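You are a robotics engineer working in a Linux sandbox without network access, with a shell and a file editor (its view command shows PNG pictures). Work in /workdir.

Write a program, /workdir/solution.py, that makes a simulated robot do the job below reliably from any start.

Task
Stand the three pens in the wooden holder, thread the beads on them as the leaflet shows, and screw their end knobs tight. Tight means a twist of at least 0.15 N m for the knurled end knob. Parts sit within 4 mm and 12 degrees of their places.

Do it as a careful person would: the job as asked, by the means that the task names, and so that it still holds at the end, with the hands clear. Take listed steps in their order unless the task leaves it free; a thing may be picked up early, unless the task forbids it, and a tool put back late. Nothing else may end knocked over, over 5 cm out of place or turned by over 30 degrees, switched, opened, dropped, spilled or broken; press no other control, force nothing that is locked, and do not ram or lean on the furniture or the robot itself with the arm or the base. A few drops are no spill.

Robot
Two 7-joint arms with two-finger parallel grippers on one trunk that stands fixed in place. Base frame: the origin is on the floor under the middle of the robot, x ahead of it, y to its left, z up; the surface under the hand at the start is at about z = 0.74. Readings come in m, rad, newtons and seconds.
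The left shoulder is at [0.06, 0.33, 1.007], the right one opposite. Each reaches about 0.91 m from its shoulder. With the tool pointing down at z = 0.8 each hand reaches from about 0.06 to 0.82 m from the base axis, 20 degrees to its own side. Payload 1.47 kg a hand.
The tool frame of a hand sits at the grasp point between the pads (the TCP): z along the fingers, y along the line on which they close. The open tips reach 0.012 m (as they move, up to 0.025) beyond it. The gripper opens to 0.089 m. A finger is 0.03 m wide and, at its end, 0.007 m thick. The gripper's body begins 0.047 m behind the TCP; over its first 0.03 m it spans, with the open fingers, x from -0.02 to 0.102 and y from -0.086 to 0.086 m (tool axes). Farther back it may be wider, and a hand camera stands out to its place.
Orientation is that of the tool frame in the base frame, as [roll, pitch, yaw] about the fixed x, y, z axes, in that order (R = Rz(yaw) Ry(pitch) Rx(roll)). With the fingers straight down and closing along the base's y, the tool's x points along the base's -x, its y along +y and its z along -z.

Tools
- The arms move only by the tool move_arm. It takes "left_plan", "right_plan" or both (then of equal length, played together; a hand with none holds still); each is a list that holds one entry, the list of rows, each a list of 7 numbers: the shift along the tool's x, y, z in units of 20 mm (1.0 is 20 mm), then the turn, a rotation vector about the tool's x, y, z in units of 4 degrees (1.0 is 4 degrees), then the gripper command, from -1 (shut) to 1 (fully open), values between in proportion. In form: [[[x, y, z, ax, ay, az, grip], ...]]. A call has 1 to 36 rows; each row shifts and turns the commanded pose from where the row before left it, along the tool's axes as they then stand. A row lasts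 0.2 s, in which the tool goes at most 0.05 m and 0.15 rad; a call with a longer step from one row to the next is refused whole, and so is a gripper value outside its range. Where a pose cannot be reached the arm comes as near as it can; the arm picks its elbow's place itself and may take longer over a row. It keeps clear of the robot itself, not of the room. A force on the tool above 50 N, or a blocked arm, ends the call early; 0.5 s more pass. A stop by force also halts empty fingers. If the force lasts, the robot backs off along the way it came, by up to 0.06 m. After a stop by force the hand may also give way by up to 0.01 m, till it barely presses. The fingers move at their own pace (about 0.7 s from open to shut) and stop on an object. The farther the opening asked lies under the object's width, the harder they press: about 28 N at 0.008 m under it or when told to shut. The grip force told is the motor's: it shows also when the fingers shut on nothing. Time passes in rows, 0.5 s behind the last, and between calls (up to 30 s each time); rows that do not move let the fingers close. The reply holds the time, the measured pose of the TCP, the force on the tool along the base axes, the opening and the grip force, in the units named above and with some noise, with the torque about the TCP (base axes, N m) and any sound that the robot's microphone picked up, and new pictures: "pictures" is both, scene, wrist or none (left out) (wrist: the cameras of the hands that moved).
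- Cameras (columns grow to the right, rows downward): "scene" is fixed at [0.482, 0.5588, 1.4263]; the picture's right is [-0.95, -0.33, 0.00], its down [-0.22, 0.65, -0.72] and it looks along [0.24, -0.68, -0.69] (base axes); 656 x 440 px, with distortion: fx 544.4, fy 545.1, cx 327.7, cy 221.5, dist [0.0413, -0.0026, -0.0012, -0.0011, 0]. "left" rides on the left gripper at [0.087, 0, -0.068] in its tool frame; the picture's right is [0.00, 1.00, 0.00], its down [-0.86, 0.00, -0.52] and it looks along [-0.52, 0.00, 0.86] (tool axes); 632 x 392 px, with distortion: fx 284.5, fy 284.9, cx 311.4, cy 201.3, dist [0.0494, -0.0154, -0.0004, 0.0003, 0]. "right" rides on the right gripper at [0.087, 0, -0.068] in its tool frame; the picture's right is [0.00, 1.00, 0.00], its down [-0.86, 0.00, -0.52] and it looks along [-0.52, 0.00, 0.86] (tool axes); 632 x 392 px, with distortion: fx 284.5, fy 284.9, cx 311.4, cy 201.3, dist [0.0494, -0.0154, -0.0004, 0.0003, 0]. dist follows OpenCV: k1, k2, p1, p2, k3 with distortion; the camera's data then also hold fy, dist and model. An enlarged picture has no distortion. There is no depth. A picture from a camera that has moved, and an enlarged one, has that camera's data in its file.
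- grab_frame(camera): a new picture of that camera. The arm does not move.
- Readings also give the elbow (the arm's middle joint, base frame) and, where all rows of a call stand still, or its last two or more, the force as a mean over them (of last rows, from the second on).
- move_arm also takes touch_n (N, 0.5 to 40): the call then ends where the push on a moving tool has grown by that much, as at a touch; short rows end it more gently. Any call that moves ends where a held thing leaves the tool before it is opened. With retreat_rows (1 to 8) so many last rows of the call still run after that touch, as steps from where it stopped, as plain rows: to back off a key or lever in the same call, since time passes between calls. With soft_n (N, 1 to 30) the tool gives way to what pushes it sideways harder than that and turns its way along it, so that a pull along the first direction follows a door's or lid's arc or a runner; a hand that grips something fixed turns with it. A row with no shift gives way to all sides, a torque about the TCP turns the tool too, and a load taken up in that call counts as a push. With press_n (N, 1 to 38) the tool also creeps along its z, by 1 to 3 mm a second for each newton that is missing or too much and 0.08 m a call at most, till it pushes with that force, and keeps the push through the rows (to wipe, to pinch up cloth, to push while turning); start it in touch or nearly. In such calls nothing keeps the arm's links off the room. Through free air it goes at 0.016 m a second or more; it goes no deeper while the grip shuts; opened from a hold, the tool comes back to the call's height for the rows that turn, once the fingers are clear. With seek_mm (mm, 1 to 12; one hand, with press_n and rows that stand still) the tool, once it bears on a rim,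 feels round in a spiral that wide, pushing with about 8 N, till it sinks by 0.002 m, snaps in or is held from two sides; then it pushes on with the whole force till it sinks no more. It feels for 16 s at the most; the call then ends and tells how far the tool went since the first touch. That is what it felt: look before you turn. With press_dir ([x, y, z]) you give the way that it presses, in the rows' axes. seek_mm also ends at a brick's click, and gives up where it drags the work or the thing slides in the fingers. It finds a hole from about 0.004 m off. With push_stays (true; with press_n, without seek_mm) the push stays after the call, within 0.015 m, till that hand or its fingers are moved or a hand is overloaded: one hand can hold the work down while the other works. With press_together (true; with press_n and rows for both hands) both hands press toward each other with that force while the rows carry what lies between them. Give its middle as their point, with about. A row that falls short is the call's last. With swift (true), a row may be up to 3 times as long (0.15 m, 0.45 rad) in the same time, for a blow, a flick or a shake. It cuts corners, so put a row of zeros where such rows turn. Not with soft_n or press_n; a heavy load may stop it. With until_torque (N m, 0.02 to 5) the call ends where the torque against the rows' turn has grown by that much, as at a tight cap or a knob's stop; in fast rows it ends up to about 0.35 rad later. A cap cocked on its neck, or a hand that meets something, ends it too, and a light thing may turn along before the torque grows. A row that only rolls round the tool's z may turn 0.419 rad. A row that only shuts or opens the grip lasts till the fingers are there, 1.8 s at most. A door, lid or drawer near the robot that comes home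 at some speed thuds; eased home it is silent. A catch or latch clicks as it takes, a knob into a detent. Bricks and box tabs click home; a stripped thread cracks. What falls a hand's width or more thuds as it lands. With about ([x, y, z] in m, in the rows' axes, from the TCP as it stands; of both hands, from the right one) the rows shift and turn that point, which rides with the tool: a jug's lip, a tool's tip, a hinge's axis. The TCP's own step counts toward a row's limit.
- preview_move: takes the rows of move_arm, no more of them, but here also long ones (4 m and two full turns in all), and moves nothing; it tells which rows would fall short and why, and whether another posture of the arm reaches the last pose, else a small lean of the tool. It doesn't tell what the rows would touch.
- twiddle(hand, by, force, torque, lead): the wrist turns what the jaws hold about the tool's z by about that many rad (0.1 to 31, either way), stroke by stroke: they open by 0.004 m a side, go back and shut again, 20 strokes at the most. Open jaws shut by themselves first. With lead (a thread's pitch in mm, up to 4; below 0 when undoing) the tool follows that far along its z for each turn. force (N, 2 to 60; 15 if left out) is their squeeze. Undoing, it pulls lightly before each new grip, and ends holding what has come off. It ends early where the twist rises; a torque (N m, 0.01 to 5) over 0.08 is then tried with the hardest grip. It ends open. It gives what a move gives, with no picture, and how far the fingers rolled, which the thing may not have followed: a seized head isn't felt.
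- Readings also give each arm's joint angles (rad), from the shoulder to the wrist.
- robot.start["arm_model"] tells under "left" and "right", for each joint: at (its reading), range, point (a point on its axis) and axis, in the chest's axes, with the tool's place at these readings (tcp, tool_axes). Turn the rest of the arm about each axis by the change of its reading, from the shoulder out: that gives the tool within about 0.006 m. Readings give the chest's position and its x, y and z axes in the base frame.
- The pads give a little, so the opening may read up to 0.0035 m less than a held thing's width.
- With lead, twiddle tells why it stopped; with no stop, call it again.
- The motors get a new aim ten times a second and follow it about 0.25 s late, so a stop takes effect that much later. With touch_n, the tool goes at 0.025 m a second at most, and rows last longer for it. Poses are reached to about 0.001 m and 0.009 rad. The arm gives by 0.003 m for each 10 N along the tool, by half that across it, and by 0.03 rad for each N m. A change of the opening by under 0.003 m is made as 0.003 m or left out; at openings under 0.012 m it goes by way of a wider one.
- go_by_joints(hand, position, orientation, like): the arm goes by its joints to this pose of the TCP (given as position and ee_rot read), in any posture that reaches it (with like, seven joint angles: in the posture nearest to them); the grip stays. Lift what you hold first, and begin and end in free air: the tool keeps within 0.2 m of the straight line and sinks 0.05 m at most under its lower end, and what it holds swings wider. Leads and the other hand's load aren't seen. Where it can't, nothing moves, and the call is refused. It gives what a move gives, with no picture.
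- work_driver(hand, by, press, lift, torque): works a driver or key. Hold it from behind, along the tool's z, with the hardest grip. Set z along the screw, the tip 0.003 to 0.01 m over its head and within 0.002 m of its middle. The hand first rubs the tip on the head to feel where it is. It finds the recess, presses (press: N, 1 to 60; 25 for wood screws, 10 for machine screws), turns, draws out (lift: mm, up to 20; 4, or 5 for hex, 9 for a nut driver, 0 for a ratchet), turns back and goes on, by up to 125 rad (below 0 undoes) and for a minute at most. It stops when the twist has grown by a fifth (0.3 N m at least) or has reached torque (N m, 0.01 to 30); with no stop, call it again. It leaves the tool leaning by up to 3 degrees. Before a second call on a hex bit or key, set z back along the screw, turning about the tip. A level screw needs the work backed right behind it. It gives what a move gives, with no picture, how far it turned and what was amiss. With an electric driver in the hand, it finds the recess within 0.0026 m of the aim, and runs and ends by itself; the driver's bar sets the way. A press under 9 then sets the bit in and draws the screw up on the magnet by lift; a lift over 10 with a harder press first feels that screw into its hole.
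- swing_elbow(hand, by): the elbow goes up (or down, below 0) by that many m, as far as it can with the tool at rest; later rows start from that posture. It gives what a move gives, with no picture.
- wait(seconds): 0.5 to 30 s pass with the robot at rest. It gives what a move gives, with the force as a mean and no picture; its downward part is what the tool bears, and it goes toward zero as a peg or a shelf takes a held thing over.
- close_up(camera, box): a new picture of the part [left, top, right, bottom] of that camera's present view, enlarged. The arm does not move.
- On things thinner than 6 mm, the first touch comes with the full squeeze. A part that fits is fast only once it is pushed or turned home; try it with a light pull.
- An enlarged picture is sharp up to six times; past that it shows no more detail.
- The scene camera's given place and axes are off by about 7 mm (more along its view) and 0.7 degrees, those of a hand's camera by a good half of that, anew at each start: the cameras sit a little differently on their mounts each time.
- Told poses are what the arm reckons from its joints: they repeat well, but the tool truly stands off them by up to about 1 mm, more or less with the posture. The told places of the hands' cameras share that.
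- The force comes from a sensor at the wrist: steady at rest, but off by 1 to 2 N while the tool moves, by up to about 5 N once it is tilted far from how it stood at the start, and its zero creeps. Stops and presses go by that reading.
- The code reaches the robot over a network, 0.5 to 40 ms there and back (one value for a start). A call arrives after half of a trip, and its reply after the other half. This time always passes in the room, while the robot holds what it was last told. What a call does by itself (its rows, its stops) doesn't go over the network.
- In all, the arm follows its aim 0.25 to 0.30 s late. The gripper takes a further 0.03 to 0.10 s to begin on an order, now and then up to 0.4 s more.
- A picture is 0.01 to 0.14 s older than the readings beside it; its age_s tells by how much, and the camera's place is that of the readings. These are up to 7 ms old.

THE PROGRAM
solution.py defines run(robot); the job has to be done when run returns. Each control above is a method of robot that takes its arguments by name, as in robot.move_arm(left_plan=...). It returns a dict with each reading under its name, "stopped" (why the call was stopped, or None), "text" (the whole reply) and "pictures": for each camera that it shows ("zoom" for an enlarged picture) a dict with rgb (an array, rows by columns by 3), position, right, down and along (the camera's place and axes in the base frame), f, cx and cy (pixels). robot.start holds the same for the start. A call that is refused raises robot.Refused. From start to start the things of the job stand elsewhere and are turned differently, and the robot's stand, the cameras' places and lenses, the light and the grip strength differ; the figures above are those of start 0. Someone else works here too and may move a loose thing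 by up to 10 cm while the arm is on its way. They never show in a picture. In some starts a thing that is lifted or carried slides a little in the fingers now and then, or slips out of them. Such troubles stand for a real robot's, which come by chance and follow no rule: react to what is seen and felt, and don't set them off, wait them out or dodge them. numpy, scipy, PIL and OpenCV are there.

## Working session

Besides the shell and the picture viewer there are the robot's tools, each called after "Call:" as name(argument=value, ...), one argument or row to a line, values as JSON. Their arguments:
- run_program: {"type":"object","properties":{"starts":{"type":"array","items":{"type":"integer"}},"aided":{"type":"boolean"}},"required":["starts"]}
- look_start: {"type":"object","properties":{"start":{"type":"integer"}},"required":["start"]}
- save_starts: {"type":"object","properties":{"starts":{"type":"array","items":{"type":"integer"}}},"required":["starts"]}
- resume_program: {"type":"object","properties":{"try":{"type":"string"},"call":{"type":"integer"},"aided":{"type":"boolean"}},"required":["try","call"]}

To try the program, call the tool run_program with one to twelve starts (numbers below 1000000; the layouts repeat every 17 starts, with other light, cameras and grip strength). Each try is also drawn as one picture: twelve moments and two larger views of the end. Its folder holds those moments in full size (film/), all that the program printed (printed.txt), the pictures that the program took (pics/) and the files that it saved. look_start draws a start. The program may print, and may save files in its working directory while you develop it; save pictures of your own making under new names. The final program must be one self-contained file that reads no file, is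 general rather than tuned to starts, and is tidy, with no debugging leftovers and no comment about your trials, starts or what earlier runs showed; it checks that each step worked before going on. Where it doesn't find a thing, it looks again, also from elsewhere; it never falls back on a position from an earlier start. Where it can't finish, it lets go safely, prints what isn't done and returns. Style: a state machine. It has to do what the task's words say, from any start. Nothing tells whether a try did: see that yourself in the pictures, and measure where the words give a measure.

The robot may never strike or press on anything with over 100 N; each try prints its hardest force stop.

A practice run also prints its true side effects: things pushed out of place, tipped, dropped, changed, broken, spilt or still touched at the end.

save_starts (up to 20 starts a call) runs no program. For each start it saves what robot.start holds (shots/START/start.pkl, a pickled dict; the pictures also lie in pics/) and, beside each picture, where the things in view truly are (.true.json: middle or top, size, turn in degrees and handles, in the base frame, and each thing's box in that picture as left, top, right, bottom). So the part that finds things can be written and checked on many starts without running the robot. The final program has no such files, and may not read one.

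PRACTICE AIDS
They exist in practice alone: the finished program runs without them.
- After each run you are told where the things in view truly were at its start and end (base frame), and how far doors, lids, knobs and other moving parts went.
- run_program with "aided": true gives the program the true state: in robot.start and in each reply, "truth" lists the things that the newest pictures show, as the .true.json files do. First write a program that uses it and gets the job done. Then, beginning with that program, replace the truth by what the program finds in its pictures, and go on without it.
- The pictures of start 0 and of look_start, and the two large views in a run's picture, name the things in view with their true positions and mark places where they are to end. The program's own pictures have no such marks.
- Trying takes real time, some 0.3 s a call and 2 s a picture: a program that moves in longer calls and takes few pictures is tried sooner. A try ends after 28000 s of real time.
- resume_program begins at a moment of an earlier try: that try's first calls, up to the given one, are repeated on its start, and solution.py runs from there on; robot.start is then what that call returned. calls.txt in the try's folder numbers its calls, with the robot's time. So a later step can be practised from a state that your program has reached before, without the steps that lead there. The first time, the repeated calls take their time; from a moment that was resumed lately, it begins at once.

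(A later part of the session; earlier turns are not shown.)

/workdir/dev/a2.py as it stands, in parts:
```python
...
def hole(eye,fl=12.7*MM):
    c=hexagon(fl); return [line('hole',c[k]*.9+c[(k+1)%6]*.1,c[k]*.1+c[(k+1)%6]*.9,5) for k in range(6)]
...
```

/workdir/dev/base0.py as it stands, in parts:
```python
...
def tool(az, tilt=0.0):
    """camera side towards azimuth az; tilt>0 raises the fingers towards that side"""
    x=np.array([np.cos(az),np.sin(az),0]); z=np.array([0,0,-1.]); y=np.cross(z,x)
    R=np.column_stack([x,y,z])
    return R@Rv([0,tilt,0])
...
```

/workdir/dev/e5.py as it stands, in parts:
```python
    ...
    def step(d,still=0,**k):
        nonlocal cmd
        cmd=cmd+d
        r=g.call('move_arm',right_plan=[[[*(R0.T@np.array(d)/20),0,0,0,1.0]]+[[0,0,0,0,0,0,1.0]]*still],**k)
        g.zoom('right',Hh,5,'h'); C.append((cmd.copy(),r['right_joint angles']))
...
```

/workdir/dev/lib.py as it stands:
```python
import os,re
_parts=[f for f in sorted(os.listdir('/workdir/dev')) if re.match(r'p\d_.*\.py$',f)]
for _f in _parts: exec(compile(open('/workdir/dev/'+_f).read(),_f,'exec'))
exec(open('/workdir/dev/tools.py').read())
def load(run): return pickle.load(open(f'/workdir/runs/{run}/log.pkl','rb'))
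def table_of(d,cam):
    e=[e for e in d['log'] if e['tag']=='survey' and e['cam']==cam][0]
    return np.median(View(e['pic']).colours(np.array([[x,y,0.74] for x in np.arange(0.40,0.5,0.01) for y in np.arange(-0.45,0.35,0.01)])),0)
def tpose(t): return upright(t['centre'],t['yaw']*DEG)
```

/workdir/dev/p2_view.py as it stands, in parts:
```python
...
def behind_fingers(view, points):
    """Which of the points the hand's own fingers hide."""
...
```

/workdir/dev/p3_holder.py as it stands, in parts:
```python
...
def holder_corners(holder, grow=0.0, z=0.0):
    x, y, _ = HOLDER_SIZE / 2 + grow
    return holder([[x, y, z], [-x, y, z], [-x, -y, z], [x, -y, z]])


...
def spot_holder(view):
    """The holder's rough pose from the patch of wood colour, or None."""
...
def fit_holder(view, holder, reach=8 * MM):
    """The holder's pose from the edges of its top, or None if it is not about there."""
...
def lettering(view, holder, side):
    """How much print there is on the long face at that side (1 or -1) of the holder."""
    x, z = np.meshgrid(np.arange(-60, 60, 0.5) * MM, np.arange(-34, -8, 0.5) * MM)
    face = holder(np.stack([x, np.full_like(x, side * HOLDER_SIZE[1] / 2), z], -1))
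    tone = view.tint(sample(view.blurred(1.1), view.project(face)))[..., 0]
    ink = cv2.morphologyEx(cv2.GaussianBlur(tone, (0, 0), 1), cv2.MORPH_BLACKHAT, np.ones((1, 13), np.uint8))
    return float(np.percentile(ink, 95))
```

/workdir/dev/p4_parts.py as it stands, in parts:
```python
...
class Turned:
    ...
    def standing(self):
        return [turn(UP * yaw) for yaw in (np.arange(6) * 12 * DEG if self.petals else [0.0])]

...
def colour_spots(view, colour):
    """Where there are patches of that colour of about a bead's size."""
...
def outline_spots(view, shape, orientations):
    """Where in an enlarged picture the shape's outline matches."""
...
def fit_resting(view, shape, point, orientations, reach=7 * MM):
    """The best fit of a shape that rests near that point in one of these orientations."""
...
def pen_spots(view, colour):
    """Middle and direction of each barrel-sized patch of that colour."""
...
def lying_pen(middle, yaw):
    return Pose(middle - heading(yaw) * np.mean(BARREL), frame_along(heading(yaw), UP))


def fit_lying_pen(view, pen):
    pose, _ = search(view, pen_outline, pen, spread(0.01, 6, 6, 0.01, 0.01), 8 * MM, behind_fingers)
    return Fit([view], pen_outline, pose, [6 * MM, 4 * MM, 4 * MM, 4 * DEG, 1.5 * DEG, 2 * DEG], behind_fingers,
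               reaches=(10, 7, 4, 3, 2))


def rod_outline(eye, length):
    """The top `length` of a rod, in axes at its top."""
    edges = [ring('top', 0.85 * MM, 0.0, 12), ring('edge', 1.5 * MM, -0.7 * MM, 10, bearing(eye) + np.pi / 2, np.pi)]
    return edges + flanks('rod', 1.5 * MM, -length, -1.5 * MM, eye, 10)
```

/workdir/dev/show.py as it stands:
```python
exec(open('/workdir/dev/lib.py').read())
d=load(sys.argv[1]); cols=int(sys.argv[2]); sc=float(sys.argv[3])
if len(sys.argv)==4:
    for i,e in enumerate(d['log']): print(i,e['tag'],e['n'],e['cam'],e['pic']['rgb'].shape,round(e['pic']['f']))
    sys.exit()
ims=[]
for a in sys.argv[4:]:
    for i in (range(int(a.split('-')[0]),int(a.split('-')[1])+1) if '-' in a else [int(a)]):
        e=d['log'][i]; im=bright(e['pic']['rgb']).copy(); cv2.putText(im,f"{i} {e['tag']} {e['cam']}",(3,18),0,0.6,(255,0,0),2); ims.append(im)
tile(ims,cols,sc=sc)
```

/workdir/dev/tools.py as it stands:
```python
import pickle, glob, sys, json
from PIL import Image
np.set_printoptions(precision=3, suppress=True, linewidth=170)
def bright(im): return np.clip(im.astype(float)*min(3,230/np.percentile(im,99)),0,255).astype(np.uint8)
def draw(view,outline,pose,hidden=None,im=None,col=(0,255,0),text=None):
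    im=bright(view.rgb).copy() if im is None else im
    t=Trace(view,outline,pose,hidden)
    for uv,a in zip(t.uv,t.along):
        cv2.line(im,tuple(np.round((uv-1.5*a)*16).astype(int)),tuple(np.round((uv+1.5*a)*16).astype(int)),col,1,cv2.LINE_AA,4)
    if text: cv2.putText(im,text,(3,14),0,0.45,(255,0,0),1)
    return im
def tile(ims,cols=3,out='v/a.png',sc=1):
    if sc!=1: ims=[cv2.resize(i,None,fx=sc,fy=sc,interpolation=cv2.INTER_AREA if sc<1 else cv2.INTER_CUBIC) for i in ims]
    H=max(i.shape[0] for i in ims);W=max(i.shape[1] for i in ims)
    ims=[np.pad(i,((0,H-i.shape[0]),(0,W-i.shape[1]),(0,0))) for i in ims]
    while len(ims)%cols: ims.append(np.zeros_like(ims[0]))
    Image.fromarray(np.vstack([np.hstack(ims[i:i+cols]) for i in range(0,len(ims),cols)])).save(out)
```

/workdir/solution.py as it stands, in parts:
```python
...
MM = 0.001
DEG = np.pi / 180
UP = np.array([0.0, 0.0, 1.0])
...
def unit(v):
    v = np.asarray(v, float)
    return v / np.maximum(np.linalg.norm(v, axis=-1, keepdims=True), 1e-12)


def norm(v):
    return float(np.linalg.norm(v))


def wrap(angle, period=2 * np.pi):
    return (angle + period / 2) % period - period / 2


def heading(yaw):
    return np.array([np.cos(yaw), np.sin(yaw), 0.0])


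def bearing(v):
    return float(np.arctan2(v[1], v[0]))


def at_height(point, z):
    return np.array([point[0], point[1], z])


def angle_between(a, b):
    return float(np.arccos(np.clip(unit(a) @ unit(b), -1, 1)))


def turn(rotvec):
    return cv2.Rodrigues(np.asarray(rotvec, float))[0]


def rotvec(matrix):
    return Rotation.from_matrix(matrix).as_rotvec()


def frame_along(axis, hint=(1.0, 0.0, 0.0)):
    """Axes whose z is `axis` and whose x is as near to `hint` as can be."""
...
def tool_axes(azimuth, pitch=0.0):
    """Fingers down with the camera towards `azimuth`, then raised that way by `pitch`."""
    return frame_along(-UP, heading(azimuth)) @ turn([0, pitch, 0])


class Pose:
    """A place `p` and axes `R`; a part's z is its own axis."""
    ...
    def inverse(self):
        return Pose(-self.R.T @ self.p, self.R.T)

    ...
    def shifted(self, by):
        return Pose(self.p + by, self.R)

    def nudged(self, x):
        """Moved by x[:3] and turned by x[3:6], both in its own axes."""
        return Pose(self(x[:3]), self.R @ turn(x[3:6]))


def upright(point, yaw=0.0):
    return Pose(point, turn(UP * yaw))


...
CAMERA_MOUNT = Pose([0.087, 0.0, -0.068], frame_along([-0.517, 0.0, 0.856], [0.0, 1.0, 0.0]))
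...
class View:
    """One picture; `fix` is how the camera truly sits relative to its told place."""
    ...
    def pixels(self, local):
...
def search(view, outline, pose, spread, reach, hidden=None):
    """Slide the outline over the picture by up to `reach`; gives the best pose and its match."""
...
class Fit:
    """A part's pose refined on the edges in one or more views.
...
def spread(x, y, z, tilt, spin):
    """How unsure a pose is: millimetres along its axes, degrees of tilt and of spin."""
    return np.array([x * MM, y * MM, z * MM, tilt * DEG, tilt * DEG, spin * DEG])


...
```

View /workdir/v/a.png

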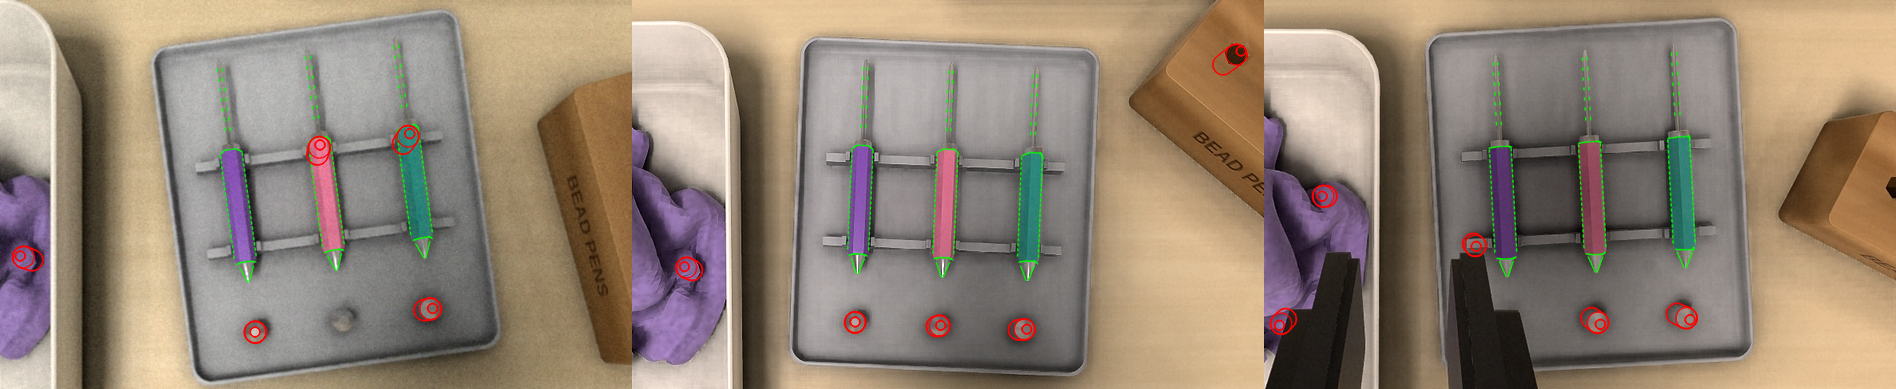

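```bash
cd /workdir; cat > dev/p5_hand.py <<'EOF'


# ------------------------------------------------------------------ a hand

FULL_OPENING = 0.0889
FINGERTIP = 0.024       # how far the nearly shut fingers reach past the TCP
MAX_ROWS = 36
ARM_LENGTH = 0.649      # shoulder to wrist, stretched
WRIST_BACK = 0.247      # from the TCP back to the wrist, along the tool
WRIST_ASIDE = 0.076     # and across the tool


class Trouble(Exception):
    """A step did not go as planned; the state machine looks again and starts it anew."""


class Hand:
    """One arm with its gripper and camera."""

    def __init__(self, robot, name):
        self.robot, self.name = robot, name
        self.side = 1 if name == 'left' else -1
        start = robot.start
        chest = Pose(start['chest position'], np.transpose(start['chest axes']))
        self.shoulder = chest(start['arm_model'][name]['point'][0])
        self.reading = start
        self.aim = self.pose
        self.opening = FULL_OPENING
        self.held = None                # pose of the held thing in the tool's axes
        self.fix = Pose([0, 0, 0])
        self.blank = View(start['pictures'][name])
        self.table = self.blank.table
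        self.mount_samples = []
        self.view_of(start['pictures'][name])

    # readings

    def read(self, what):
        return self.reading[f'{self.name}_{what}']

    @property
    def pose(self):
        return Pose(self.read('position'), Rotation.from_euler('xyz', self.read('ee_rot')).as_matrix())

    @property
    def width(self):
        return self.read('grip_width')

    def call(self, control, **arguments):
        try:
            self.reading = getattr(self.robot, control)(**arguments)
        except self.robot.Refused as refusal:
            raise Trouble(f'{control} was refused: {refusal}')
        return self.reading['stopped']

    # camera

    @property
    def mount(self):
        return CAMERA_MOUNT.nudged(np.median(self.mount_samples, 0))

    def view_of(self, picture):
        if len(self.mount_samples) < 25:
            seen = (self.pose * CAMERA_MOUNT).inverse() * View(picture).told
            self.mount_samples.append(np.r_[seen.p, rotvec(seen.R)])
        return View(picture, self.fix, self.mount, self.table, self.width)

    def look(self, point=None, span=None):
        """A picture; with `point`, enlarged so that it is about `span` high around that point."""
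        if point is None:
            return self.view_of(self.robot.grab_frame(camera=self.name)['pictures'][self.name])
        local = (self.pose * self.mount * self.fix).local(point)
        size = self.blank.size
        zoom = np.clip(size[1] * max(local[2], 0.02) / (self.blank.focal[1] * span), 1.05, 6)
        half = np.round(size / zoom / 2)
        middle = np.clip(np.round(self.blank.pixels(local)), half, size - half)
        box = [int(v) for v in np.r_[middle - half, middle + half]]
        return self.view_of(self.robot.close_up(camera=self.name, box=box)['pictures']['zoom'])

    def viewpoint(self, point, azimuth, distance, right=0.0, down=-0.3, pitch=0.0):
        """A tool pose in reach that shows `point` at that distance and that place in the picture."""
        for more in np.arange(0, 56, 5) * DEG:
            axes = tool_axes(azimuth, pitch + more)
            pose = Pose(point - axes @ CAMERA_MOUNT(np.array([right, down, 1.0]) * distance), axes)
            if self.can_reach(pose):
                return pose
        return None

    # reach

    def stretch(self, pose):
        """The length of arm that this pose needs."""
        to_shoulder = pose.local(self.shoulder) + [0, 0, WRIST_BACK]
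        return float(np.hypot(to_shoulder[2], norm(to_shoulder[:2]) - WRIST_ASIDE))

    def outward(self, point):
        return bearing(point - self.shoulder)

    def twist(self, pose):
        """How far the camera's side is turned from the way that the arm points."""
        return wrap(bearing(np.cross(pose.R[:, 1], -UP)) - self.outward(pose([0, 0, -WRIST_BACK / 2])))

    def azimuth(self, pose):
        """The camera's side, counted so that the last joint never passes its end."""
        return self.outward(pose([0, 0, -WRIST_BACK / 2])) + self.twist(pose)

    def can_reach(self, pose, spare=8 * MM):
        return 0.24 < self.stretch(pose) < ARM_LENGTH - spare and abs(self.twist(pose)) < 140 * DEG

    def raised(self, pose, z):
        """The pose at that height or above, drawn in as far as the arm's length asks."""
        if pose.p[2] >= z:
            return pose
        pose = Pose(at_height(pose.p, z), pose.R)
        while self.stretch(pose) > ARM_LENGTH - 3 * MM:
            pose = pose.shifted(-2 * MM * heading(self.outward(pose([0, 0, -WRIST_BACK]))))
        return pose

    def clearance(self, pose, points, opening=None):
        """The least distance between the hand at that pose and the points (x, y, z, radius)."""
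        half = (self.opening if opening is None else opening) / 2
        blocks = [(-FINGER_HALF_WIDTH, FINGER_HALF_WIDTH, half + inner, half + outer, low, high)
                  for inner, outer, low, high in FINGER_BLOCKS]
        blocks += [(-0.022, 0.104, -1, half + 0.045, -0.085, -0.047), (-0.055, 0.104, -1, 0.05, -0.26, -0.083)]
        local = pose.local(points[:, :3])[:, None]
        local[..., 1] = np.abs(local[..., 1])
        blocks = np.array(blocks)
        outside = np.maximum(np.maximum(blocks[:, ::2] - local, local - blocks[:, 1::2]), 0)
        return float((np.linalg.norm(outside, axis=-1) - points[:, 3:]).min())

    # motion

    def path(self, stops, step):
        """Poses from the present aim through the stops, one for each row."""
        poses = [self.aim]
        for end in stops:
            start = poses[-1]
            a0, a1 = self.azimuth(start), self.azimuth(end)
            lean0, lean1 = turn(-UP * a0) @ start.R, turn(-UP * a1) @ end.R
            lean = rotvec(lean0.T @ lean1)
            count = max(1, int(np.ceil(max(norm(end.p - start.p) / step, np.hypot(a1 - a0, norm(lean)) / 0.12))))
            poses += [Pose(start.p + t * (end.p - start.p), turn(UP * (a0 + t * (a1 - a0))) @ lean0 @ turn(t * lean))
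                      for t in np.arange(1, count + 1) / count]
        return poses

    def send(self, steps, **options):
        grip = float(np.clip(2 * self.opening / FULL_OPENING - 1, -1, 1))
        rows = [[float(v) for v in np.r_[step.p / 0.02, rotvec(step.R) / (4 * DEG), grip]] for step in steps]
        return self.call('move_arm', **{f'{self.name}_plan': [rows]}, **options)

    def move(self, *stops, step=0.03, settle=1, **options):
        """Go through the poses; gives the reason if the move was stopped on the way."""
        poses = self.path(stops, step)
        poses += poses[-1:] * settle
        for first in range(0, len(poses) - 1, MAX_ROWS):
            batch = poses[first:first + MAX_ROWS + 1]
            stopped = self.send([a.inverse() * b for a, b in zip(batch, batch[1:])], **options)
            error = batch[-1].inverse() * self.pose
            astray = 'press_n' not in options and (norm(error.p) > 6 * MM or norm(rotvec(error.R)) > 3 * DEG)
            if stopped or astray:
                self.aim = self.pose
                return stopped or 'the pose is out of reach'
            self.aim = batch[-1]
        if 'press_n' in options:
            self.aim = self.pose
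        elif 'touch_n' not in options:
            self.aim = self.aim.nudged(0.3 * np.r_[error.p, rotvec(error.R)])
        return None

    def go(self, *stops, **options):
        """A move that has to arrive."""
        stopped = self.move(*stops, **options)
        if stopped:
            raise Trouble(f'{self.name} arm: {stopped}')

    def grip(self, opening):
        self.opening = opening
        self.send([Pose([0, 0, 0])])

    def back_off(self, distance):
        self.go(self.aim * Pose([0, 0, -distance]), step=0.012)

    def rise(self, z):
        self.go(self.raised(self.aim, z), step=0.012)
EOF
cat > dev/p6_task.py <<'EOF'


# ------------------------------------------------------------------ the job

PEN_COLOURS = ('pink', 'teal', 'purple')        # left to right, seen from the lettered side
BEAD_LAYERS = ((ROUND, 'round', ('white', 'orange', 'green')),
               (FLOWER, 'flower', ('red', 'white', 'yellow')),
               (ROUND, 'round', ('yellow', 'blue', 'pink')))

ROD_TOP = PEN_SEATED + PEN_LENGTH
STACK_FOOT = PEN_SEATED + COLLAR_TOP
LOW_TRAVEL = TABLE + 0.065
PART_IN_HAND = np.array([0.0, 0.0, 18 * MM])
PEN_GRIP = 55 * MM          # from the pen's tip
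TOUCH = 4.0                 # N


class Part:
    """One step of the leaflet: what goes into or onto which hole."""

    def __init__(self, name, colour, shape, hole, layer=None):
        self.name, self.colour, self.shape, self.hole, self.layer = name, colour, shape, hole, layer
        self.pose = None
        self.done = False
        self.troubles = 0

    @property
    def seat(self):
        """The height of a threaded part's middle."""
        return STACK_FOOT + (self.layer + 0.5) * PART_HEIGHT


def leaflet_steps():
    parts = [Part(f'{colour} pen', colour, None, hole) for hole, colour in zip(HOLES, PEN_COLOURS)]
    for layer, (shape, kind, colours) in enumerate(BEAD_LAYERS):
        parts += [Part(f'{colour} {kind} bead', colour, shape, hole, layer) for hole, colour in zip(HOLES, colours)]
    return parts + [Part(f'knob of the {colour} pen', 'grey', KNOB, hole, 3) for hole, colour in zip(HOLES, PEN_COLOURS)]


class Job:
    """The state machine. Each state is a method that gives the next state."""

    def __init__(self, robot):
        self.left, self.right = self.hands = Hand(robot, 'left'), Hand(robot, 'right')
        self.hand = self.left
        self.parts = leaflet_steps()
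        self.part = None
        self.holder = None

    def run(self, state=None):
        state = state or self.survey
        while state:
            state = state()

    # ---- getting about

    def obstacles(self):
        """Points (x, y, z, radius) that cover the holder and what stands in it."""
        grid = np.mgrid[-85:86:10, -37.5:38:12.5, -30:1:15].reshape(3, -1).T * MM
        points = [np.c_[self.holder(grid), np.zeros(len(grid))]]
        for part in self.parts:
            if part.done:
                axis = self.holder(HOLES[part.hole])
                if part.shape:
                    points.append([[*axis[:2], part.seat, part.shape.radius]])
                else:
                    points.append([[*axis[:2], z, 8 * MM if z < STACK_FOOT - 5 * MM else 3 * MM]
                                   for z in np.arange(HOLDER_TOP, ROD_TOP, 5 * MM)])
        return np.vstack(points)

    def use(self, hand):
        """Let that hand work, with the other one out of its way."""
        self.park(self.left if hand is self.right else self.right)
        self.hand = hand

    def park(self, hand):
        spot = Pose([0.46, 0.36 * hand.side, 0.96], tool_axes(-25 * DEG * hand.side, 10 * DEG))
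        if norm(hand.aim.p - spot.p) > 0.02:
            self.travel(hand, spot)

    def travel(self, hand, target, floor=LOW_TRAVEL):
        """Go to the pose by the lowest way that keeps clear of the holder and the pens."""
        if target is None:
            raise Trouble('the place is out of reach')
        obstacles = self.obstacles() if self.holder else None
        for z in np.arange(floor, 0.98, 0.015):
            stops = hand.raised(hand.aim, z), hand.raised(target, z), target
            if obstacles is None:
                break
            gaps = [hand.clearance(pose, obstacles) for pose in hand.path(stops, 0.012)]
            if min(gaps) >= min(gaps[0], gaps[-1], 0.022) - MM:
                break
        hand.go(*stops)

    # ---- the holder

    def survey(self):
        """Look over the table, learn its colour in each camera, and find the holder."""
        for hand in self.hands:
            hand.opening = 0.02
            hand.go(Pose([0.44, 0.22 * hand.side, 1.0], tool_axes(-hand.side * 90 * DEG)),
                    Pose([0.54, 0.2 * hand.side, 0.99], tool_axes(0, 25 * DEG)))
            view = hand.look()
            patch = np.mgrid[0.36:0.5:0.01, -0.3:0.3:0.01, TABLE:1].reshape(3, -1).T
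            hand.table = np.median(view.colours(patch[~behind_fingers(view, patch)]), 0)
        return self.find_holder

    def find_holder(self):
        for hand, y in ((self.right, -0.08), (self.left, 0.08)):
            self.use(hand)
            self.travel(hand, Pose([0.58, y, 0.99], tool_axes(0, 31 * DEG)))
            holder = spot_holder(hand.look())
            if holder:
                self.holder = holder
                return self.fetch_holder
        raise Trouble('the holder is not in sight')

    def calibrate_on_holder(self, hand, azimuth):
        """Look at the holes from several sides to learn how the camera sits; gives the pictures."""
        hand.opening = 0.02
        views = []
        for turned, distance, right in ((0, 0.28, 0), (0, 0.17, 0.6), (0, 0.17, -0.6), (-80, 0.16, 0), (80, 0.16, 0)):
            pose = hand.viewpoint(self.holder.p, azimuth + turned * DEG, distance, right)
            if pose:
                self.travel(hand, pose)
                views.append(hand.look(self.holder.p, 0.14))
        found = calibrate(views, self.holder)
        if found is None or found[2] > 0.5 * MM:
            raise Trouble('the holes of the holder were not seen well')
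        hand.fix, holder, _ = found
        self.holder = upright(at_height(holder.p, HOLDER_TOP), bearing(holder.R[:, 0]))
        for view in views:
            view.pose = view.told * hand.fix
        return views

    def track_holder(self, hand):
        """Bring the holder's pose up to date from where the hand is; gives how far it has moved."""
        view = hand.look()
        holder = fit_holder(view, self.holder)
        if holder is None:
            rough = spot_holder(view)
            holder = rough and fit_holder(view, rough, 15 * MM)
        if holder is None:
            raise Trouble('the holder is not where it was')
        if holder.R[:, 0] @ self.holder.R[:, 0] < 0:
            holder = holder * upright([0, 0, 0], np.pi)
        moved = np.abs(holder_corners(holder) - holder_corners(self.holder)).max()
        self.holder = holder
        return moved

    def plan_carry(self, spot):
        """The easiest hand, grip (in the holder's axes) and end pose to bring the holder to the spot."""
        plans = []
        for hand, end, pitch, back, flip in itertools.product(
                self.hands, (0, np.pi), np.arange(0, 46, 15) * DEG, (0, 0.02, 0.04), (0, np.pi)):
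            grip = Pose(-back * heading(end) - 7 * MM * UP, tool_axes(end, pitch))
            goal = spot * upright([0, 0, 0], flip)
            poses = [self.holder * grip, goal * grip]
            if all(hand.can_reach(pose.shifted(UP * lift)) for pose in poses for lift in (0, 0.06)):
                twists = [abs(hand.twist(pose)) for pose in poses]
                cost = pitch + 25 * back + 5 * hand.stretch(poses[0]) + 0.15 * sum(np.square(twists))
                plans.append((cost, hand, grip, goal))
        if not plans:
            raise Trouble('the holder is out of reach')
        return min(plans, key=lambda plan: plan[0])[1:]

    def fetch_holder(self):
        """Set the holder down near the robot, where both hands reach it from above and the side."""
        spot = upright([0.42, 0.02, HOLDER_TOP], 30 * DEG)
        hand, grip, goal = self.plan_carry(spot)
        self.use(hand)
        self.calibrate_on_holder(hand, hand.outward(self.holder.p))
        hand.opening = FULL_OPENING
        self.travel(hand, (self.holder * grip).shifted(UP * 0.055))
        if self.track_holder(hand) > 8 * MM:
            raise Trouble('the holder was moved')
        hand.go((self.holder * grip).shifted(UP * 0.035))
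        hand.go(self.holder * grip, step=0.005, touch_n=8)
        hand.grip(0)
        if abs(hand.width - HOLDER_SIZE[1]) > 4 * MM:
            raise Trouble('the holder is not in the fingers')
        lift = UP * 0.03
        between = Pose(at_height(0.3 * self.holder.p + 0.7 * goal.p, HOLDER_TOP), self.holder.R)
        hand.go(hand.aim.shifted(lift), step=0.006)
        hand.go((between * grip).shifted(lift), (goal * grip).shifted(lift), (goal * grip).shifted(0.2 * lift), step=0.02)
        hand.move((goal * grip).shifted(-3 * MM * UP), step=0.002, touch_n=TOUCH)
        hand.grip(FULL_OPENING)
        hand.rise(HOLDER_TOP + 0.06)
        self.holder = goal
        self.track_holder(hand)
        return self.calibrate

    def calibrate(self):
        """Calibrate both cameras at the work spot and tell the holder's front by its lettering."""
        ink = {1: 0.0, -1: 0.0}
        for hand in (self.hand, self.left if self.hand is self.right else self.right):
            self.use(hand)
            for view in self.calibrate_on_holder(hand, wrap(bearing(self.holder.R[:, 0]), np.pi)):
                aside = self.holder.local(view.eye)[1]
                if abs(aside) > 0.08:
                    side = int(np.sign(aside))
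                    ink[side] = max(ink[side], lettering(view, self.holder, side))
        print('ink', ink)
        if ink[1] > ink[-1]:
            self.holder = self.holder * upright([0, 0, 0], np.pi)
        # Pens go in from the far side, so that the hand never passes one that stands.
        self.parts[:3] = sorted(self.parts[:3], key=lambda pen: self.holder(HOLES[pen.hole])[1])
        return self.next_part

    # ---- finding parts

    def next_part(self):
        self.part = next((part for part in self.parts if not part.done), None)
        return self.find_part if self.part else self.finish

    def lookouts(self, part):
        """Hands and the points to look at: where the part was, its tray, then the whole table."""
        hand = self.right if part.shape in (ROUND, FLOWER) else self.left
        other = self.left if hand is self.right else self.right
        if part.pose:
            yield hand, at_height(part.pose.p, TABLE)
        for who in (hand, other):
            for x, y in ((0.67, 0.22), (0.48, 0.2), (0.45, 0.0), (0.68, 0.0), (0.55, 0.4)):
                yield who, np.array([x, y * who.side, TABLE])

    def find_part(self):
        part = self.part
        for hand, point in self.lookouts(part):
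            self.use(hand)
            hand.opening = 0.02
            pose = hand.viewpoint(point, hand.outward(point) / 2, 0.30, down=-0.2, pitch=15 * DEG)
            if pose:
                self.travel(hand, pose)
                part.pose = self.see_turned(hand, part, point) if part.shape else self.see_pen(hand, part)
                if part.pose:
                    return self.pick_turned if part.shape else self.pick_pen
        raise Trouble(f'the {part.name} is not in sight')

    def see_pen(self, hand, part):
        for middle, yaw in pen_spots(hand.look(), part.colour):
            view = hand.look(middle, 0.19)
            fit = max((fit_lying_pen(view, lying_pen(middle, yaw + half)) for half in (0, np.pi)),
                      key=lambda fit: fit.share)
            if fit.support.get('barrel', 0) > 0.5 and fit.support.get('rod', 0) > 0.4:
                return fit.pose
        return None

    def see_turned(self, hand, part, around):
        if part.shape is KNOB:
            view = hand.look(around - [0.08, 0, 0], 0.15)
            spots = outline_spots(view, KNOB, KNOB.standing())
        else:
            spots = colour_spots(hand.look(), part.colour)
        for spot in spots:
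            spot = at_height(spot, TRAY_FLOOR + PART_HEIGHT / 2)
            view = hand.look(spot, 0.05)
            fits = {shape: fit_resting(view, shape, spot, shape.standing())
                    for shape in ((KNOB,) if part.shape is KNOB else (ROUND, FLOWER))}
            fit = fits[part.shape]
            print('   candidate', spot, {k: round(v, 2) for k, v in fit.support.items()}, [round(f.share, 2) for f in fits.values()])
            if fit.share > 0.6 and fit.share == max(f.share for f in fits.values()):
                return fit.pose
        return None

    # ---- pens

    def pen_grasp(self, hand, pen):
        """The tool pose on a lying pen, leaning so that the wrist is high once the pen is upright."""
        for lean in np.arange(12, -2, -1) * DEG:
            axes = tool_axes(bearing(pen.axis), -lean)
            grasp = Pose(pen([0, 0, PEN_GRIP]) - axes[:, 2] * 15 * MM, axes)
            if hand.can_reach(grasp, 3 * MM):
                return grasp
        raise Trouble('the pen is out of reach')

    def refit_pen(self, hand, pen):
        fit = fit_lying_pen(hand.look(pen([0, 0, 0.065]), 0.15), pen)
        print('   pen', (fit.pose.p - pen.p) / MM, {k: round(v, 2) for k, v in fit.support.items()})
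        if fit.support.get('barrel', 0) < 0.5:
            raise Trouble('the pen is not where it was')
        return fit.pose

    def pick_pen(self):
        hand, part = self.hand, self.part
        hand.opening = 0.03
        self.travel(hand, hand.raised(self.pen_grasp(hand, part.pose), part.pose.p[2] + 0.05))
        part.pose = self.refit_pen(hand, part.pose)
        grasp = self.pen_grasp(hand, part.pose)
        hand.go(grasp.shifted(UP * 0.02))
        hand.go(grasp, step=0.004, touch_n=TOUCH + 2)
        part.pose = self.refit_pen(hand, part.pose)
        hand.grip(0)
        if not 11 * MM < hand.width < 15 * MM:
            raise Trouble('the pen is not in the fingers')
        held = hand.pose.inverse() * part.pose
        hand.held = Pose(held.p * [1, 0, 1], frame_along(held.axis * [1, 0, 1], [0, 0, -1]))
        hand.rise(LOW_TRAVEL + 0.01)
        return self.stand_pen

    def measure_pen(self, hand):
        view = hand.look()
        pen = view.tool * hand.held
        pose, _ = search(view, pen_outline, pen, spread(3, 0.5, 6, 0.01, 0.01), 8 * MM, behind_fingers)
        fit = Fit([view], pen_outline, pose, [2 * MM, MM, 5 * MM, 0.5 * DEG, 3 * DEG, 2 * DEG], behind_fingers)
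        d = pen.inverse() * fit.pose
        print('   held pen', d.p / MM, rotvec(d.R) / DEG, {k: round(v, 2) for k, v in fit.support.items()}, hand.width)
        if fit.support.get('barrel', 0) < 0.4 or hand.width < 10 * MM:
            raise Trouble('the pen is no longer in the fingers')
        hand.held = view.tool.inverse() * fit.pose

    def seated_pen_pose(self, hand):
        """The tool pose with the held pen home in its hole, the hand coming from its own side."""
        tip = at_height(self.holder(HOLES[self.part.hole]), PEN_SEATED)
        poses = [upright(tip, bearing(self.holder.R[:, 0]) + k * 60 * DEG) * hand.held.inverse() for k in range(6)]
        return min(poses, key=lambda pose: abs(wrap(bearing(pose.axis) + 100 * DEG * hand.side)))

    def stand_pen(self):
        hand, part = self.hand, self.part
        depth = HOLDER_TOP - PEN_SEATED
        seated = self.seated_pen_pose(hand)
        staging = Pose(at_height(seated.p - 0.1 * heading(bearing(seated.axis)) + [0.05, 0, 0], 0.87),
                       tool_axes(bearing(seated.axis)))
        self.travel(hand, staging)
        hand.go(Pose(staging.p, seated.R), seated.shifted(UP * (depth + 0.015)))
        print('   q', hand.read('joint angles'))
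        self.track_holder(hand)
        self.measure_pen(hand)
        seated = self.seated_pen_pose(hand)
        hand.go(seated.shifted(UP * (depth + 0.003)), step=0.01)
        stopped = hand.move(seated.shifted(-2 * MM * UP), step=0.002, touch_n=6)
        print('   seated', stopped, (hand.pose.p - seated.p) / MM, hand.read('contact_force'), hand.read('joint angles'))
        if hand.pose.p[2] - seated.p[2] > 8 * MM:
            raise Trouble('the pen does not go into its hole')
        hand.grip(0.035)
        hand.held, part.done = None, True
        hand.back_off(0.06)
        hand.go(Pose(staging.p, seated.R), staging)
        return self.next_part

    # ---- beads and knobs

    def turned_grasp(self, hand, part):
        pose, best = part.pose, hand.outward(part.pose.p) / 2
        if part.shape.petals:
            best -= wrap(best + np.pi / 2 - bearing(pose.R[:, 0]), 36 * DEG)
        for pitch in np.arange(0, 31, 5) * DEG:
            axes = tool_axes(best, pitch)
            grasp = Pose(pose.p - axes @ PART_IN_HAND, axes)
            if hand.can_reach(grasp):
                return grasp
        raise Trouble(f'the {part.name} is out of reach')

    def refit_turned(self, hand, part):
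        fit = fit_resting(hand.look(part.pose.p, 0.04), part.shape, part.pose.p, [part.pose.R])
        print('   part', (fit.pose.p - part.pose.p) / MM, fit.pose.p, {k: round(v, 2) for k, v in fit.support.items()})
        if fit.share < 0.45:
            raise Trouble(f'the {part.name} is not where it was')
        part.pose = fit.pose

    def pick_turned(self):
        hand, part = self.hand, self.part
        hand.opening = 2 * part.shape.radius + 10 * MM
        self.travel(hand, self.turned_grasp(hand, part).shifted(UP * 0.03))
        self.refit_turned(hand, part)
        grasp = self.turned_grasp(hand, part)
        hand.go(grasp.shifted(UP * 0.017))
        hand.go(grasp, step=0.003, touch_n=TOUCH)
        self.refit_turned(hand, part)
        hand.grip(0)
        if abs(hand.width - 2 * part.shape.radius + MM) > 3.5 * MM:
            raise Trouble(f'the {part.name} is not in the fingers')
        held = hand.pose.inverse() * part.pose
        hand.held = Pose(held.p * [1, 0, 1], held.R)
        hand.rise(LOW_TRAVEL)
        return self.screw_knob if part.shape is KNOB else self.thread_bead

    def measure_turned(self, hand, part):
        view = hand.look(hand.pose(hand.held.p), 0.035)
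        was = view.tool * hand.held
        pose, _ = search(view, part.shape, was, spread(1.5, 1.5, 4, 0.01, 0.01), 7 * MM, behind_fingers)
        fit = Fit([view], part.shape, pose, spread(1.5, 1.5, 3, 4, 5 if part.shape.petals else 0.01), behind_fingers)
        held = view.tool.inverse() * fit.pose
        print('   held', held.p / MM, (held.p - hand.held.p) / MM, held.axis, {k: round(v, 2) for k, v in fit.support.items()}, hand.width)
        if fit.share < 0.4 or hand.width < 10 * MM:
            raise Trouble(f'the {part.name} is no longer in the fingers')
        hand.held = held

    def over_rod(self, hand, rod, azimuth, gap):
        """The tool pose that holds the part upright, with its foot that far above the rod's top."""
        axes = tool_axes(azimuth)
        lean = np.cross(axes @ hand.held.axis, UP)
        axes = turn(unit(lean) * angle_between(axes @ hand.held.axis, UP)) @ axes
        return Pose(rod + UP * (gap + PART_HEIGHT / 2) - axes @ hand.held.p, axes)

    def see_rod(self, hand, part):
        """Where the top of the part's rod is."""
        guess = upright(at_height(self.holder(HOLES[part.hole]), ROD_TOP))
        view = hand.look(guess.p, 0.03)
        bare = ROD_TOP - part.seat + PART_HEIGHT / 2

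        def outline(eye):
            return rod_outline(eye, min(bare, 15 * MM))

        pose, match = search(view, outline, guess, spread(3, 3, 0.01, 0.01, 0.01), 4 * MM)
        fit = Fit([view], outline, pose, spread(1, 1, 0.1, 1, 0.01), reaches=(4, 3, 2))
        print('   rod', (fit.pose.p - guess.p) / MM, round(match, 2), {k: round(v, 2) for k, v in fit.support.items()})
        return fit.pose.p

    def bring_over_rod(self, hand, part):
        """Bring the held part just over its rod; gives the tool pose at which they would touch."""
        azimuth = wrap(bearing(self.holder.R[:, 0]), np.pi)
        rod = at_height(self.holder(HOLES[part.hole]), ROD_TOP)
        self.travel(hand, self.over_rod(hand, rod - 0.062 * heading(azimuth), azimuth, 0.025))
        print('   holder moved', self.track_holder(hand) / MM)
        rod = self.see_rod(hand, part)
        self.measure_turned(hand, part)
        touching = self.over_rod(hand, rod, azimuth, 0.0)
        hand.go(touching.shifted(UP * 0.02), touching.shifted(UP * 0.003), step=0.015)
        print('   miss', (hand.pose.p - touching.p) / MM)
        return touching

    def thread_bead(self):
        hand, part = self.hand, self.part
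        touching = self.bring_over_rod(hand, part)
        stopped = hand.move(touching.shifted(-7 * MM * UP), step=0.0015, settle=0, touch_n=TOUCH)
        print('   on', stopped, (hand.pose.p - touching.p) / MM, hand.read('contact_force'))
        if stopped:
            raise Trouble('the bead does not go onto the rod')
        home = touching.shifted(UP * (part.seat - ROD_TOP - PART_HEIGHT / 2 + MM))
        stopped = hand.move(home, step=0.004, touch_n=TOUCH + 2)
        print('   home', stopped, (hand.pose.p - home.p) / MM, hand.read('contact_force'))
        hand.grip(2 * part.shape.radius + 10 * MM)
        hand.held, part.done = None, True
        hand.rise(ROD_TOP + FINGERTIP + 0.02)
        return self.next_part

    def screw_knob(self):
        hand, part = self.hand, self.part
        touching = self.bring_over_rod(hand, part)
        return None

    def finish(self):
        for hand in self.hands:
            self.park(hand)
        return None


def run(robot):
    Job(robot).run()
EOF
cat > dev/harness.py <<'EOF'


# ---- dev recorder
import pickle as _pk, sys as _sys, traceback as _tb
np.set_printoptions(precision=3, suppress=True, linewidth=200)
class Rec:
    def __init__(s,robot): s._r=robot; s.start=robot.start; s.Refused=robot.Refused; s.log=[]; s.n=0; s.job=None; s.margin={}; s.snaps={}
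    def __getattr__(s,name):
        f=getattr(s._r,name)
        def g(**k):
            r=f(**k); s.n+=1
            if s.job:
                fr=_sys._getframe(1); st=[]
                while fr:
                    if isinstance(fr.f_locals.get('self'),Job) and fr.f_code.co_name not in('run','<genexpr>','<listcomp>'): st.append(fr.f_code.co_name)
                    fr=fr.f_back
                tag='/'.join(st[::-1])
                for c,p in (r.get('pictures') or {}).items():
                    h=getattr(s.job,k.get('camera',c)); p=dict(p); p['rgb']=cv2.imencode('.jpg',p['rgb'],[1,97,cv2.IMWRITE_JPEG_SAMPLING_FACTOR,cv2.IMWRITE_JPEG_SAMPLING_FACTOR_444])[1]
                    P=lambda q: q and (q.p,q.R); part=s.job.part
                    s.log.append(dict(tag=tag,n=s.n,cam=h.name,pic=p,truth=r.get('truth'),fix=P(h.fix),mount=P(h.mount),table=h.table,width=h.width,held=P(h.held),holder=P(s.job.holder),part=part and part.name,pose=part and P(part.pose),hole=part and part.hole))
                for hn in ('left','right'):
                    if hn+'_joint angles' in r:
                        q=np.array(r[hn+'_joint angles']); rg=np.array(s.job.robot_start['arm_model'][hn]['range']); m=np.minimum(q-rg[:,0],rg[:,1]-q)
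                        if m.min()<s.margin.get(hn,(9,))[0]: s.margin[hn]=(round(float(m.min()),2),'q%d'%(m.argmin()+1),s.n,tag)
            if r.get('stopped') and 'touch' not in r['stopped']: print('   [call %d %s stopped: %s]'%(s.n,name,r['stopped']))
            elif 'out of reach' in r['text']: print('   [call %d %s]'%(s.n,[l for l in r['text'].split('\n') if 'out of reach' in l]))
            for l in r['text'].split('\n'):
                if 'sound' in l.lower() and 'no sound' not in l.lower() and name!='close_up' and name!='grab_frame': print('   [call %d %s]'%(s.n,l[:150]))
            return r
        return g
def _snap(job,state):
    hs=[{k:v for k,v in h.__dict__.items() if k not in('robot','blank','reading')} for h in job.hands]
    def enc(o):
        if isinstance(o,Pose): return ('Pose',o.p,o.R)
        if isinstance(o,Turned): return ('Shape',[ROUND,FLOWER,KNOB].index(o))
        if isinstance(o,Hand): return ('Hand',o.name)
        if isinstance(o,Part): return ('Part',o.name)
        if isinstance(o,dict): return {k:enc(v) for k,v in o.items()}
        if isinstance(o,list): return [enc(v) for v in o]
        return o
    return dict(state=state.__name__,hands=enc(hs),parts=[enc(p.__dict__) for p in job.parts],job=enc({k:v for k,v in job.__dict__.items() if k not in('left','right','hands','parts','robot_start') and not callable(v) or isinstance(v,Pose)}))
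def _restore(job,sn):
    def dec(o):
        if isinstance(o,tuple) and o and isinstance(o[0],str):
            if o[0]=='Pose': return Pose(o[1],o[2])
            if o[0]=='Shape': return [ROUND,FLOWER,KNOB][o[1]]
            if o[0]=='Hand': return getattr(job,o[1])
            if o[0]=='Part': return [p for p in job.parts if p.name==o[1]][0]
        if isinstance(o,dict): return {k:dec(v) for k,v in o.items()}
        if isinstance(o,list): return [dec(v) for v in o]
        return o
    for h,d in zip(job.hands,sn['hands']): h.__dict__.update(dec(d))
    by={p.name:p for p in job.parts}; job.parts=[by[d['name']] for d in sn['parts']]
    for p,d in zip(job.parts,sn['parts']): p.__dict__.update(dec(d))
    job.__dict__.update(dec(sn['job'])); return getattr(job,sn['state'])
def run(robot):
    rec=Rec(robot); state=None; now=robot.start
    if RESUME:
        old=_pk.loads(__import__('zlib').decompress(__import__('base64').b64decode(RESUME))); rec.start=old['start']; rec.n=old['n']
        for c in ('left','right'): rec.start['pictures'][c]['rgb']=np.zeros((392,632,3),np.uint8)
    job=Job(rec); job.robot_start=rec.start; rec.job=job
    if RESUME:
        state=_restore(job,old['snap'])
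        r=rec.wait(seconds=0.5)
        for h in job.hands: h.reading=r
    def wrapped(name):
        f=getattr(job,name)
        def g():
            rec.snaps[rec.n]=_snap(job,f); print('== %d %s %s t=%.0f'%(rec.n,name,job.part.name if job.part else '',job.hand.reading['clock'])); return f()
        g.__name__=name; return g
    for name in STATES: 
        if hasattr(job,name): setattr(job,name,wrapped(name))
    try: job.run(state and getattr(job,state.__name__))
    except Exception: print(_tb.format_exc()[-900:])
    print('margins',rec.margin)
    _pk.dump(dict(start=rec.start,log=rec.log,snaps=rec.snaps),open('log.pkl','wb'))
STATES='survey find_holder fetch_holder calibrate find_part pick_pen stand_pen pick_turned thread_bead screw_knob finish'.split()
EOF
cat > dev/build.py <<'EOF'
"""build.py final | dev [run call] [extra.py]"""
import sys,os,re,pickle,zlib,base64
os.chdir('/workdir')
src=''.join(open('dev/'+f).read() for f in sorted(os.listdir('dev')) if re.match(r'p\d_.*\.py$',f))
a=sys.argv[1:]
if a[0]=='dev':
    extra=[x for x in a if x.endswith('.py')]; a=[x for x in a if x not in extra]
    src+=open('dev/harness.py').read()
    res=''
    if len(a)>1:
        d=pickle.load(open(f'runs/{a[1]}/log.pkl','rb')); n=int(a[2]); st=dict(d['start']); st.pop('truth',None)
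        st['pictures']={c:{k:v for k,v in st['pictures'][c].items() if k!='rgb'} for c in ('left','right')}
        res=base64.b64encode(zlib.compress(pickle.dumps(dict(start=st,n=n,snap=d['snaps'][n])))).decode()
    src+=f'RESUME={res!r}\n'
    for x in extra: src+=open(x).read()
open('solution.py','w').write(src); compile(src,'solution.py','exec'); print(len(src.split('\n')),'lines')
EOF
cat >> dev/lib.py <<'EOF'
def rgb_of(e):
    r=e['pic']['rgb']; return r if r.ndim==3 else cv2.imdecode(r,1)
def PP(x): return x and Pose(*x)
def view_of(e): return View(dict(e['pic'],rgb=rgb_of(e)),PP(e['fix']),PP(e['mount']),e['table'],e['width'])
EOF
sed -i "s/e\['pic'\]\['rgb'\]/rgb_of(e)/g; s/{e\['tag'\]} {e\['cam'\]}/#{e['n']} {e['tag'].split('\/')[-1]} {e.get('part')}/" dev/show.py
python dev/build.py dev
```

```text
1357 lines
```

Call:
run_program(
  starts=[4],
  aided=true,
)

```text
start 4: the program ran to its end; ended at 108 s after 60 calls; force stops 0; side effects: beading pen pink is still touched; picture: runs/011_start4/film.png
truly, at the start (base frame, m): wooden pen holder middle [0.662, 0.021, 0.761], turned 88.0 degrees; pink bead pen middle [0.65, 0.226, 0.758], turned -2.0 degrees; white round bead middle [0.637, -0.208, 0.752], turned -89.0 degrees; red flower bead middle [0.575, -0.118, 0.752], turned -89.0 degrees; yellow round bead middle [0.697, -0.253, 0.752], turned -89.0 degrees; teal bead pen middle [0.648, 0.17, 0.758], turned -2.0 degrees; orange round bead middle [0.577, -0.255, 0.752], turned -89.0 degrees; white flower bead middle [0.696, -0.162, 0.752], turned -89.0 degrees; blue round bead middle [0.635, -0.116, 0.752], turned -89.0 degrees; purple bead pen middle [0.652, 0.282, 0.758], turned -2.0 degrees; green round bead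 middle [0.576, -0.163, 0.752], turned -89.0 degrees; yellow flower bead middle [0.637, -0.255, 0.752], turned -89.0 degrees; pink round bead middle [0.695, -0.115, 0.752], turned -89.0 degrees; knurled end knob middle [0.55, 0.286, 0.752], turned 88.0 degrees; knurled end knob middle [0.548, 0.23, 0.752], turned 88.0 degrees; knurled end knob middle [0.546, 0.174, 0.752], turned 88.0 degrees
truly, at the end (base frame, m): wooden pen holder middle [0.42, 0.02, 0.761], turned 30.0 degrees; pink bead pen middle [0.371, -0.01, 0.867], turned -90.0 degrees; white round bead middle [0.637, -0.208, 0.752], turned -89.0 degrees; red flower bead middle [0.575, -0.118, 0.752], turned -89.0 degrees; yellow round bead middle [0.697, -0.253, 0.752], turned -89.0 degrees; teal bead pen middle [0.648, 0.17, 0.758], turned -1.0 degrees; orange round bead middle [0.577, -0.255, 0.752], turned -89.0 degrees; white flower bead middle [0.696, -0.162, 0.752], turned -89.0 degrees; blue round bead middle [0.635, -0.116, 0.752], turned -89.0 degrees; purple bead pen middle [0.652, 0.282, 0.758], turned -1.0 degrees; green round bead middle [0.576, -0.163, 0.752], turned -89.0 degrees; yellow flower bead middle [0.637, -0.255, 0.752], turned -89.0 degrees; pink round bead middle [0.695, -0.115, 0.752], turned -89.0 degrees; knurled end knob middle [0.55, 0.286, 0.752], turned 88.0 degrees; knurled end knob middle [0.548, 0.23, 0.752], turned 88.0 degrees; knurled end knob middle [0.546, 0.174, 0.752], turned 88.0 degrees
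== 0 survey  t=0
== 4 find_holder  t=6
== 7 fetch_holder  t=18
   [call 25 move_arm stopped: stopped in row 6 (right hand): the force on the tool changed by as much as was asked; the commanded pose now lies on the row's line, as far along as the tool got]
== 28 calibrate  t=54
ink {1: 0.02240966074168682, -1: 0.15536488592624664}
== 47 find_part pink pen t=88
== 50 pick_pen pink pen t=92
   pen [ 0.652 -0.251  0.911] {'cone': 0.77, 'rod': 0.88, 'end': 0.85, 'barrel': 0.99}
   pen [-0.414 -0.093  0.352] {'cone': 0.47, 'rod': 0.88, 'end': 0.79, 'barrel': 0.96}
== 57 stand_pen pink pen t=101
   q [-0.077, 0.283, 0.398, 2.571, 1.782, 1.192, -2.862]
Traceback (most recent call last):
  File "solution.py", line 1351, in run
    try: job.run(state and getattr(job,state.__name__))
         ~~~~~~~^^^^^^^^^^^^^^^^^^^^^^^^^^^^^^^^^^^^^^^
  File "solution.py", line 881, in run
    state = state()
  File "solution.py", line 1347, in g
    rec.snaps[rec.n]=_snap(job,f); print('== %d %s %s t=%.0f'%(rec.n,name,job.part.name if job.part else '',job.hand.reading['clock'])); return f()
                                                                                                                                                ~^^
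  File "solution.py", line 1154, in stand_pen
    self.track_holder(hand)
    ~~~~~~~~~~~~~~~~~^^^^^^
  File "solution.py", line 972, in track_holder
    raise Trouble('the holder is not where it was')
<run_path>.Trouble: the holder is not where it was

margins {'left': (0.19, 'q7', 59, 'stand_pen'), 'right': (0.64, 'q7', 1, 'survey')}
```

```bash
cd /workdir; cat > dev/t4.py <<'EOF'
exec(open('/workdir/dev/lib.py').read())
d=load('011_start4'); e=d['log'][-1]; v=view_of(e); H=PP(e['holder'])
im=draw(v,holder_outline,H,behind_fingers); im=draw(v,pen_outline,v.tool*PP(e['held']),behind_fingers,im=im,col=(0,0,255))
pose,m=search(v,holder_outline,H,spread(8,8,0.01,0.01,0.1),0.008,behind_fingers); f=Fit([v],holder_outline,pose,spread(5,5,0.3,0.05,4),behind_fingers,reaches=(10,7,4,3,2)); print(m,f.support,f.count,(f.pose.p-H.p)/MM)
tile([im,bright(view_of(d['log'][-2]).rgb)],2,sc=1.4)
EOF
python dev/t4.py
```

```text
0.0 {'side': 0.9999973182184183} 1 [ 0.03  -0.052  0.   ]
```

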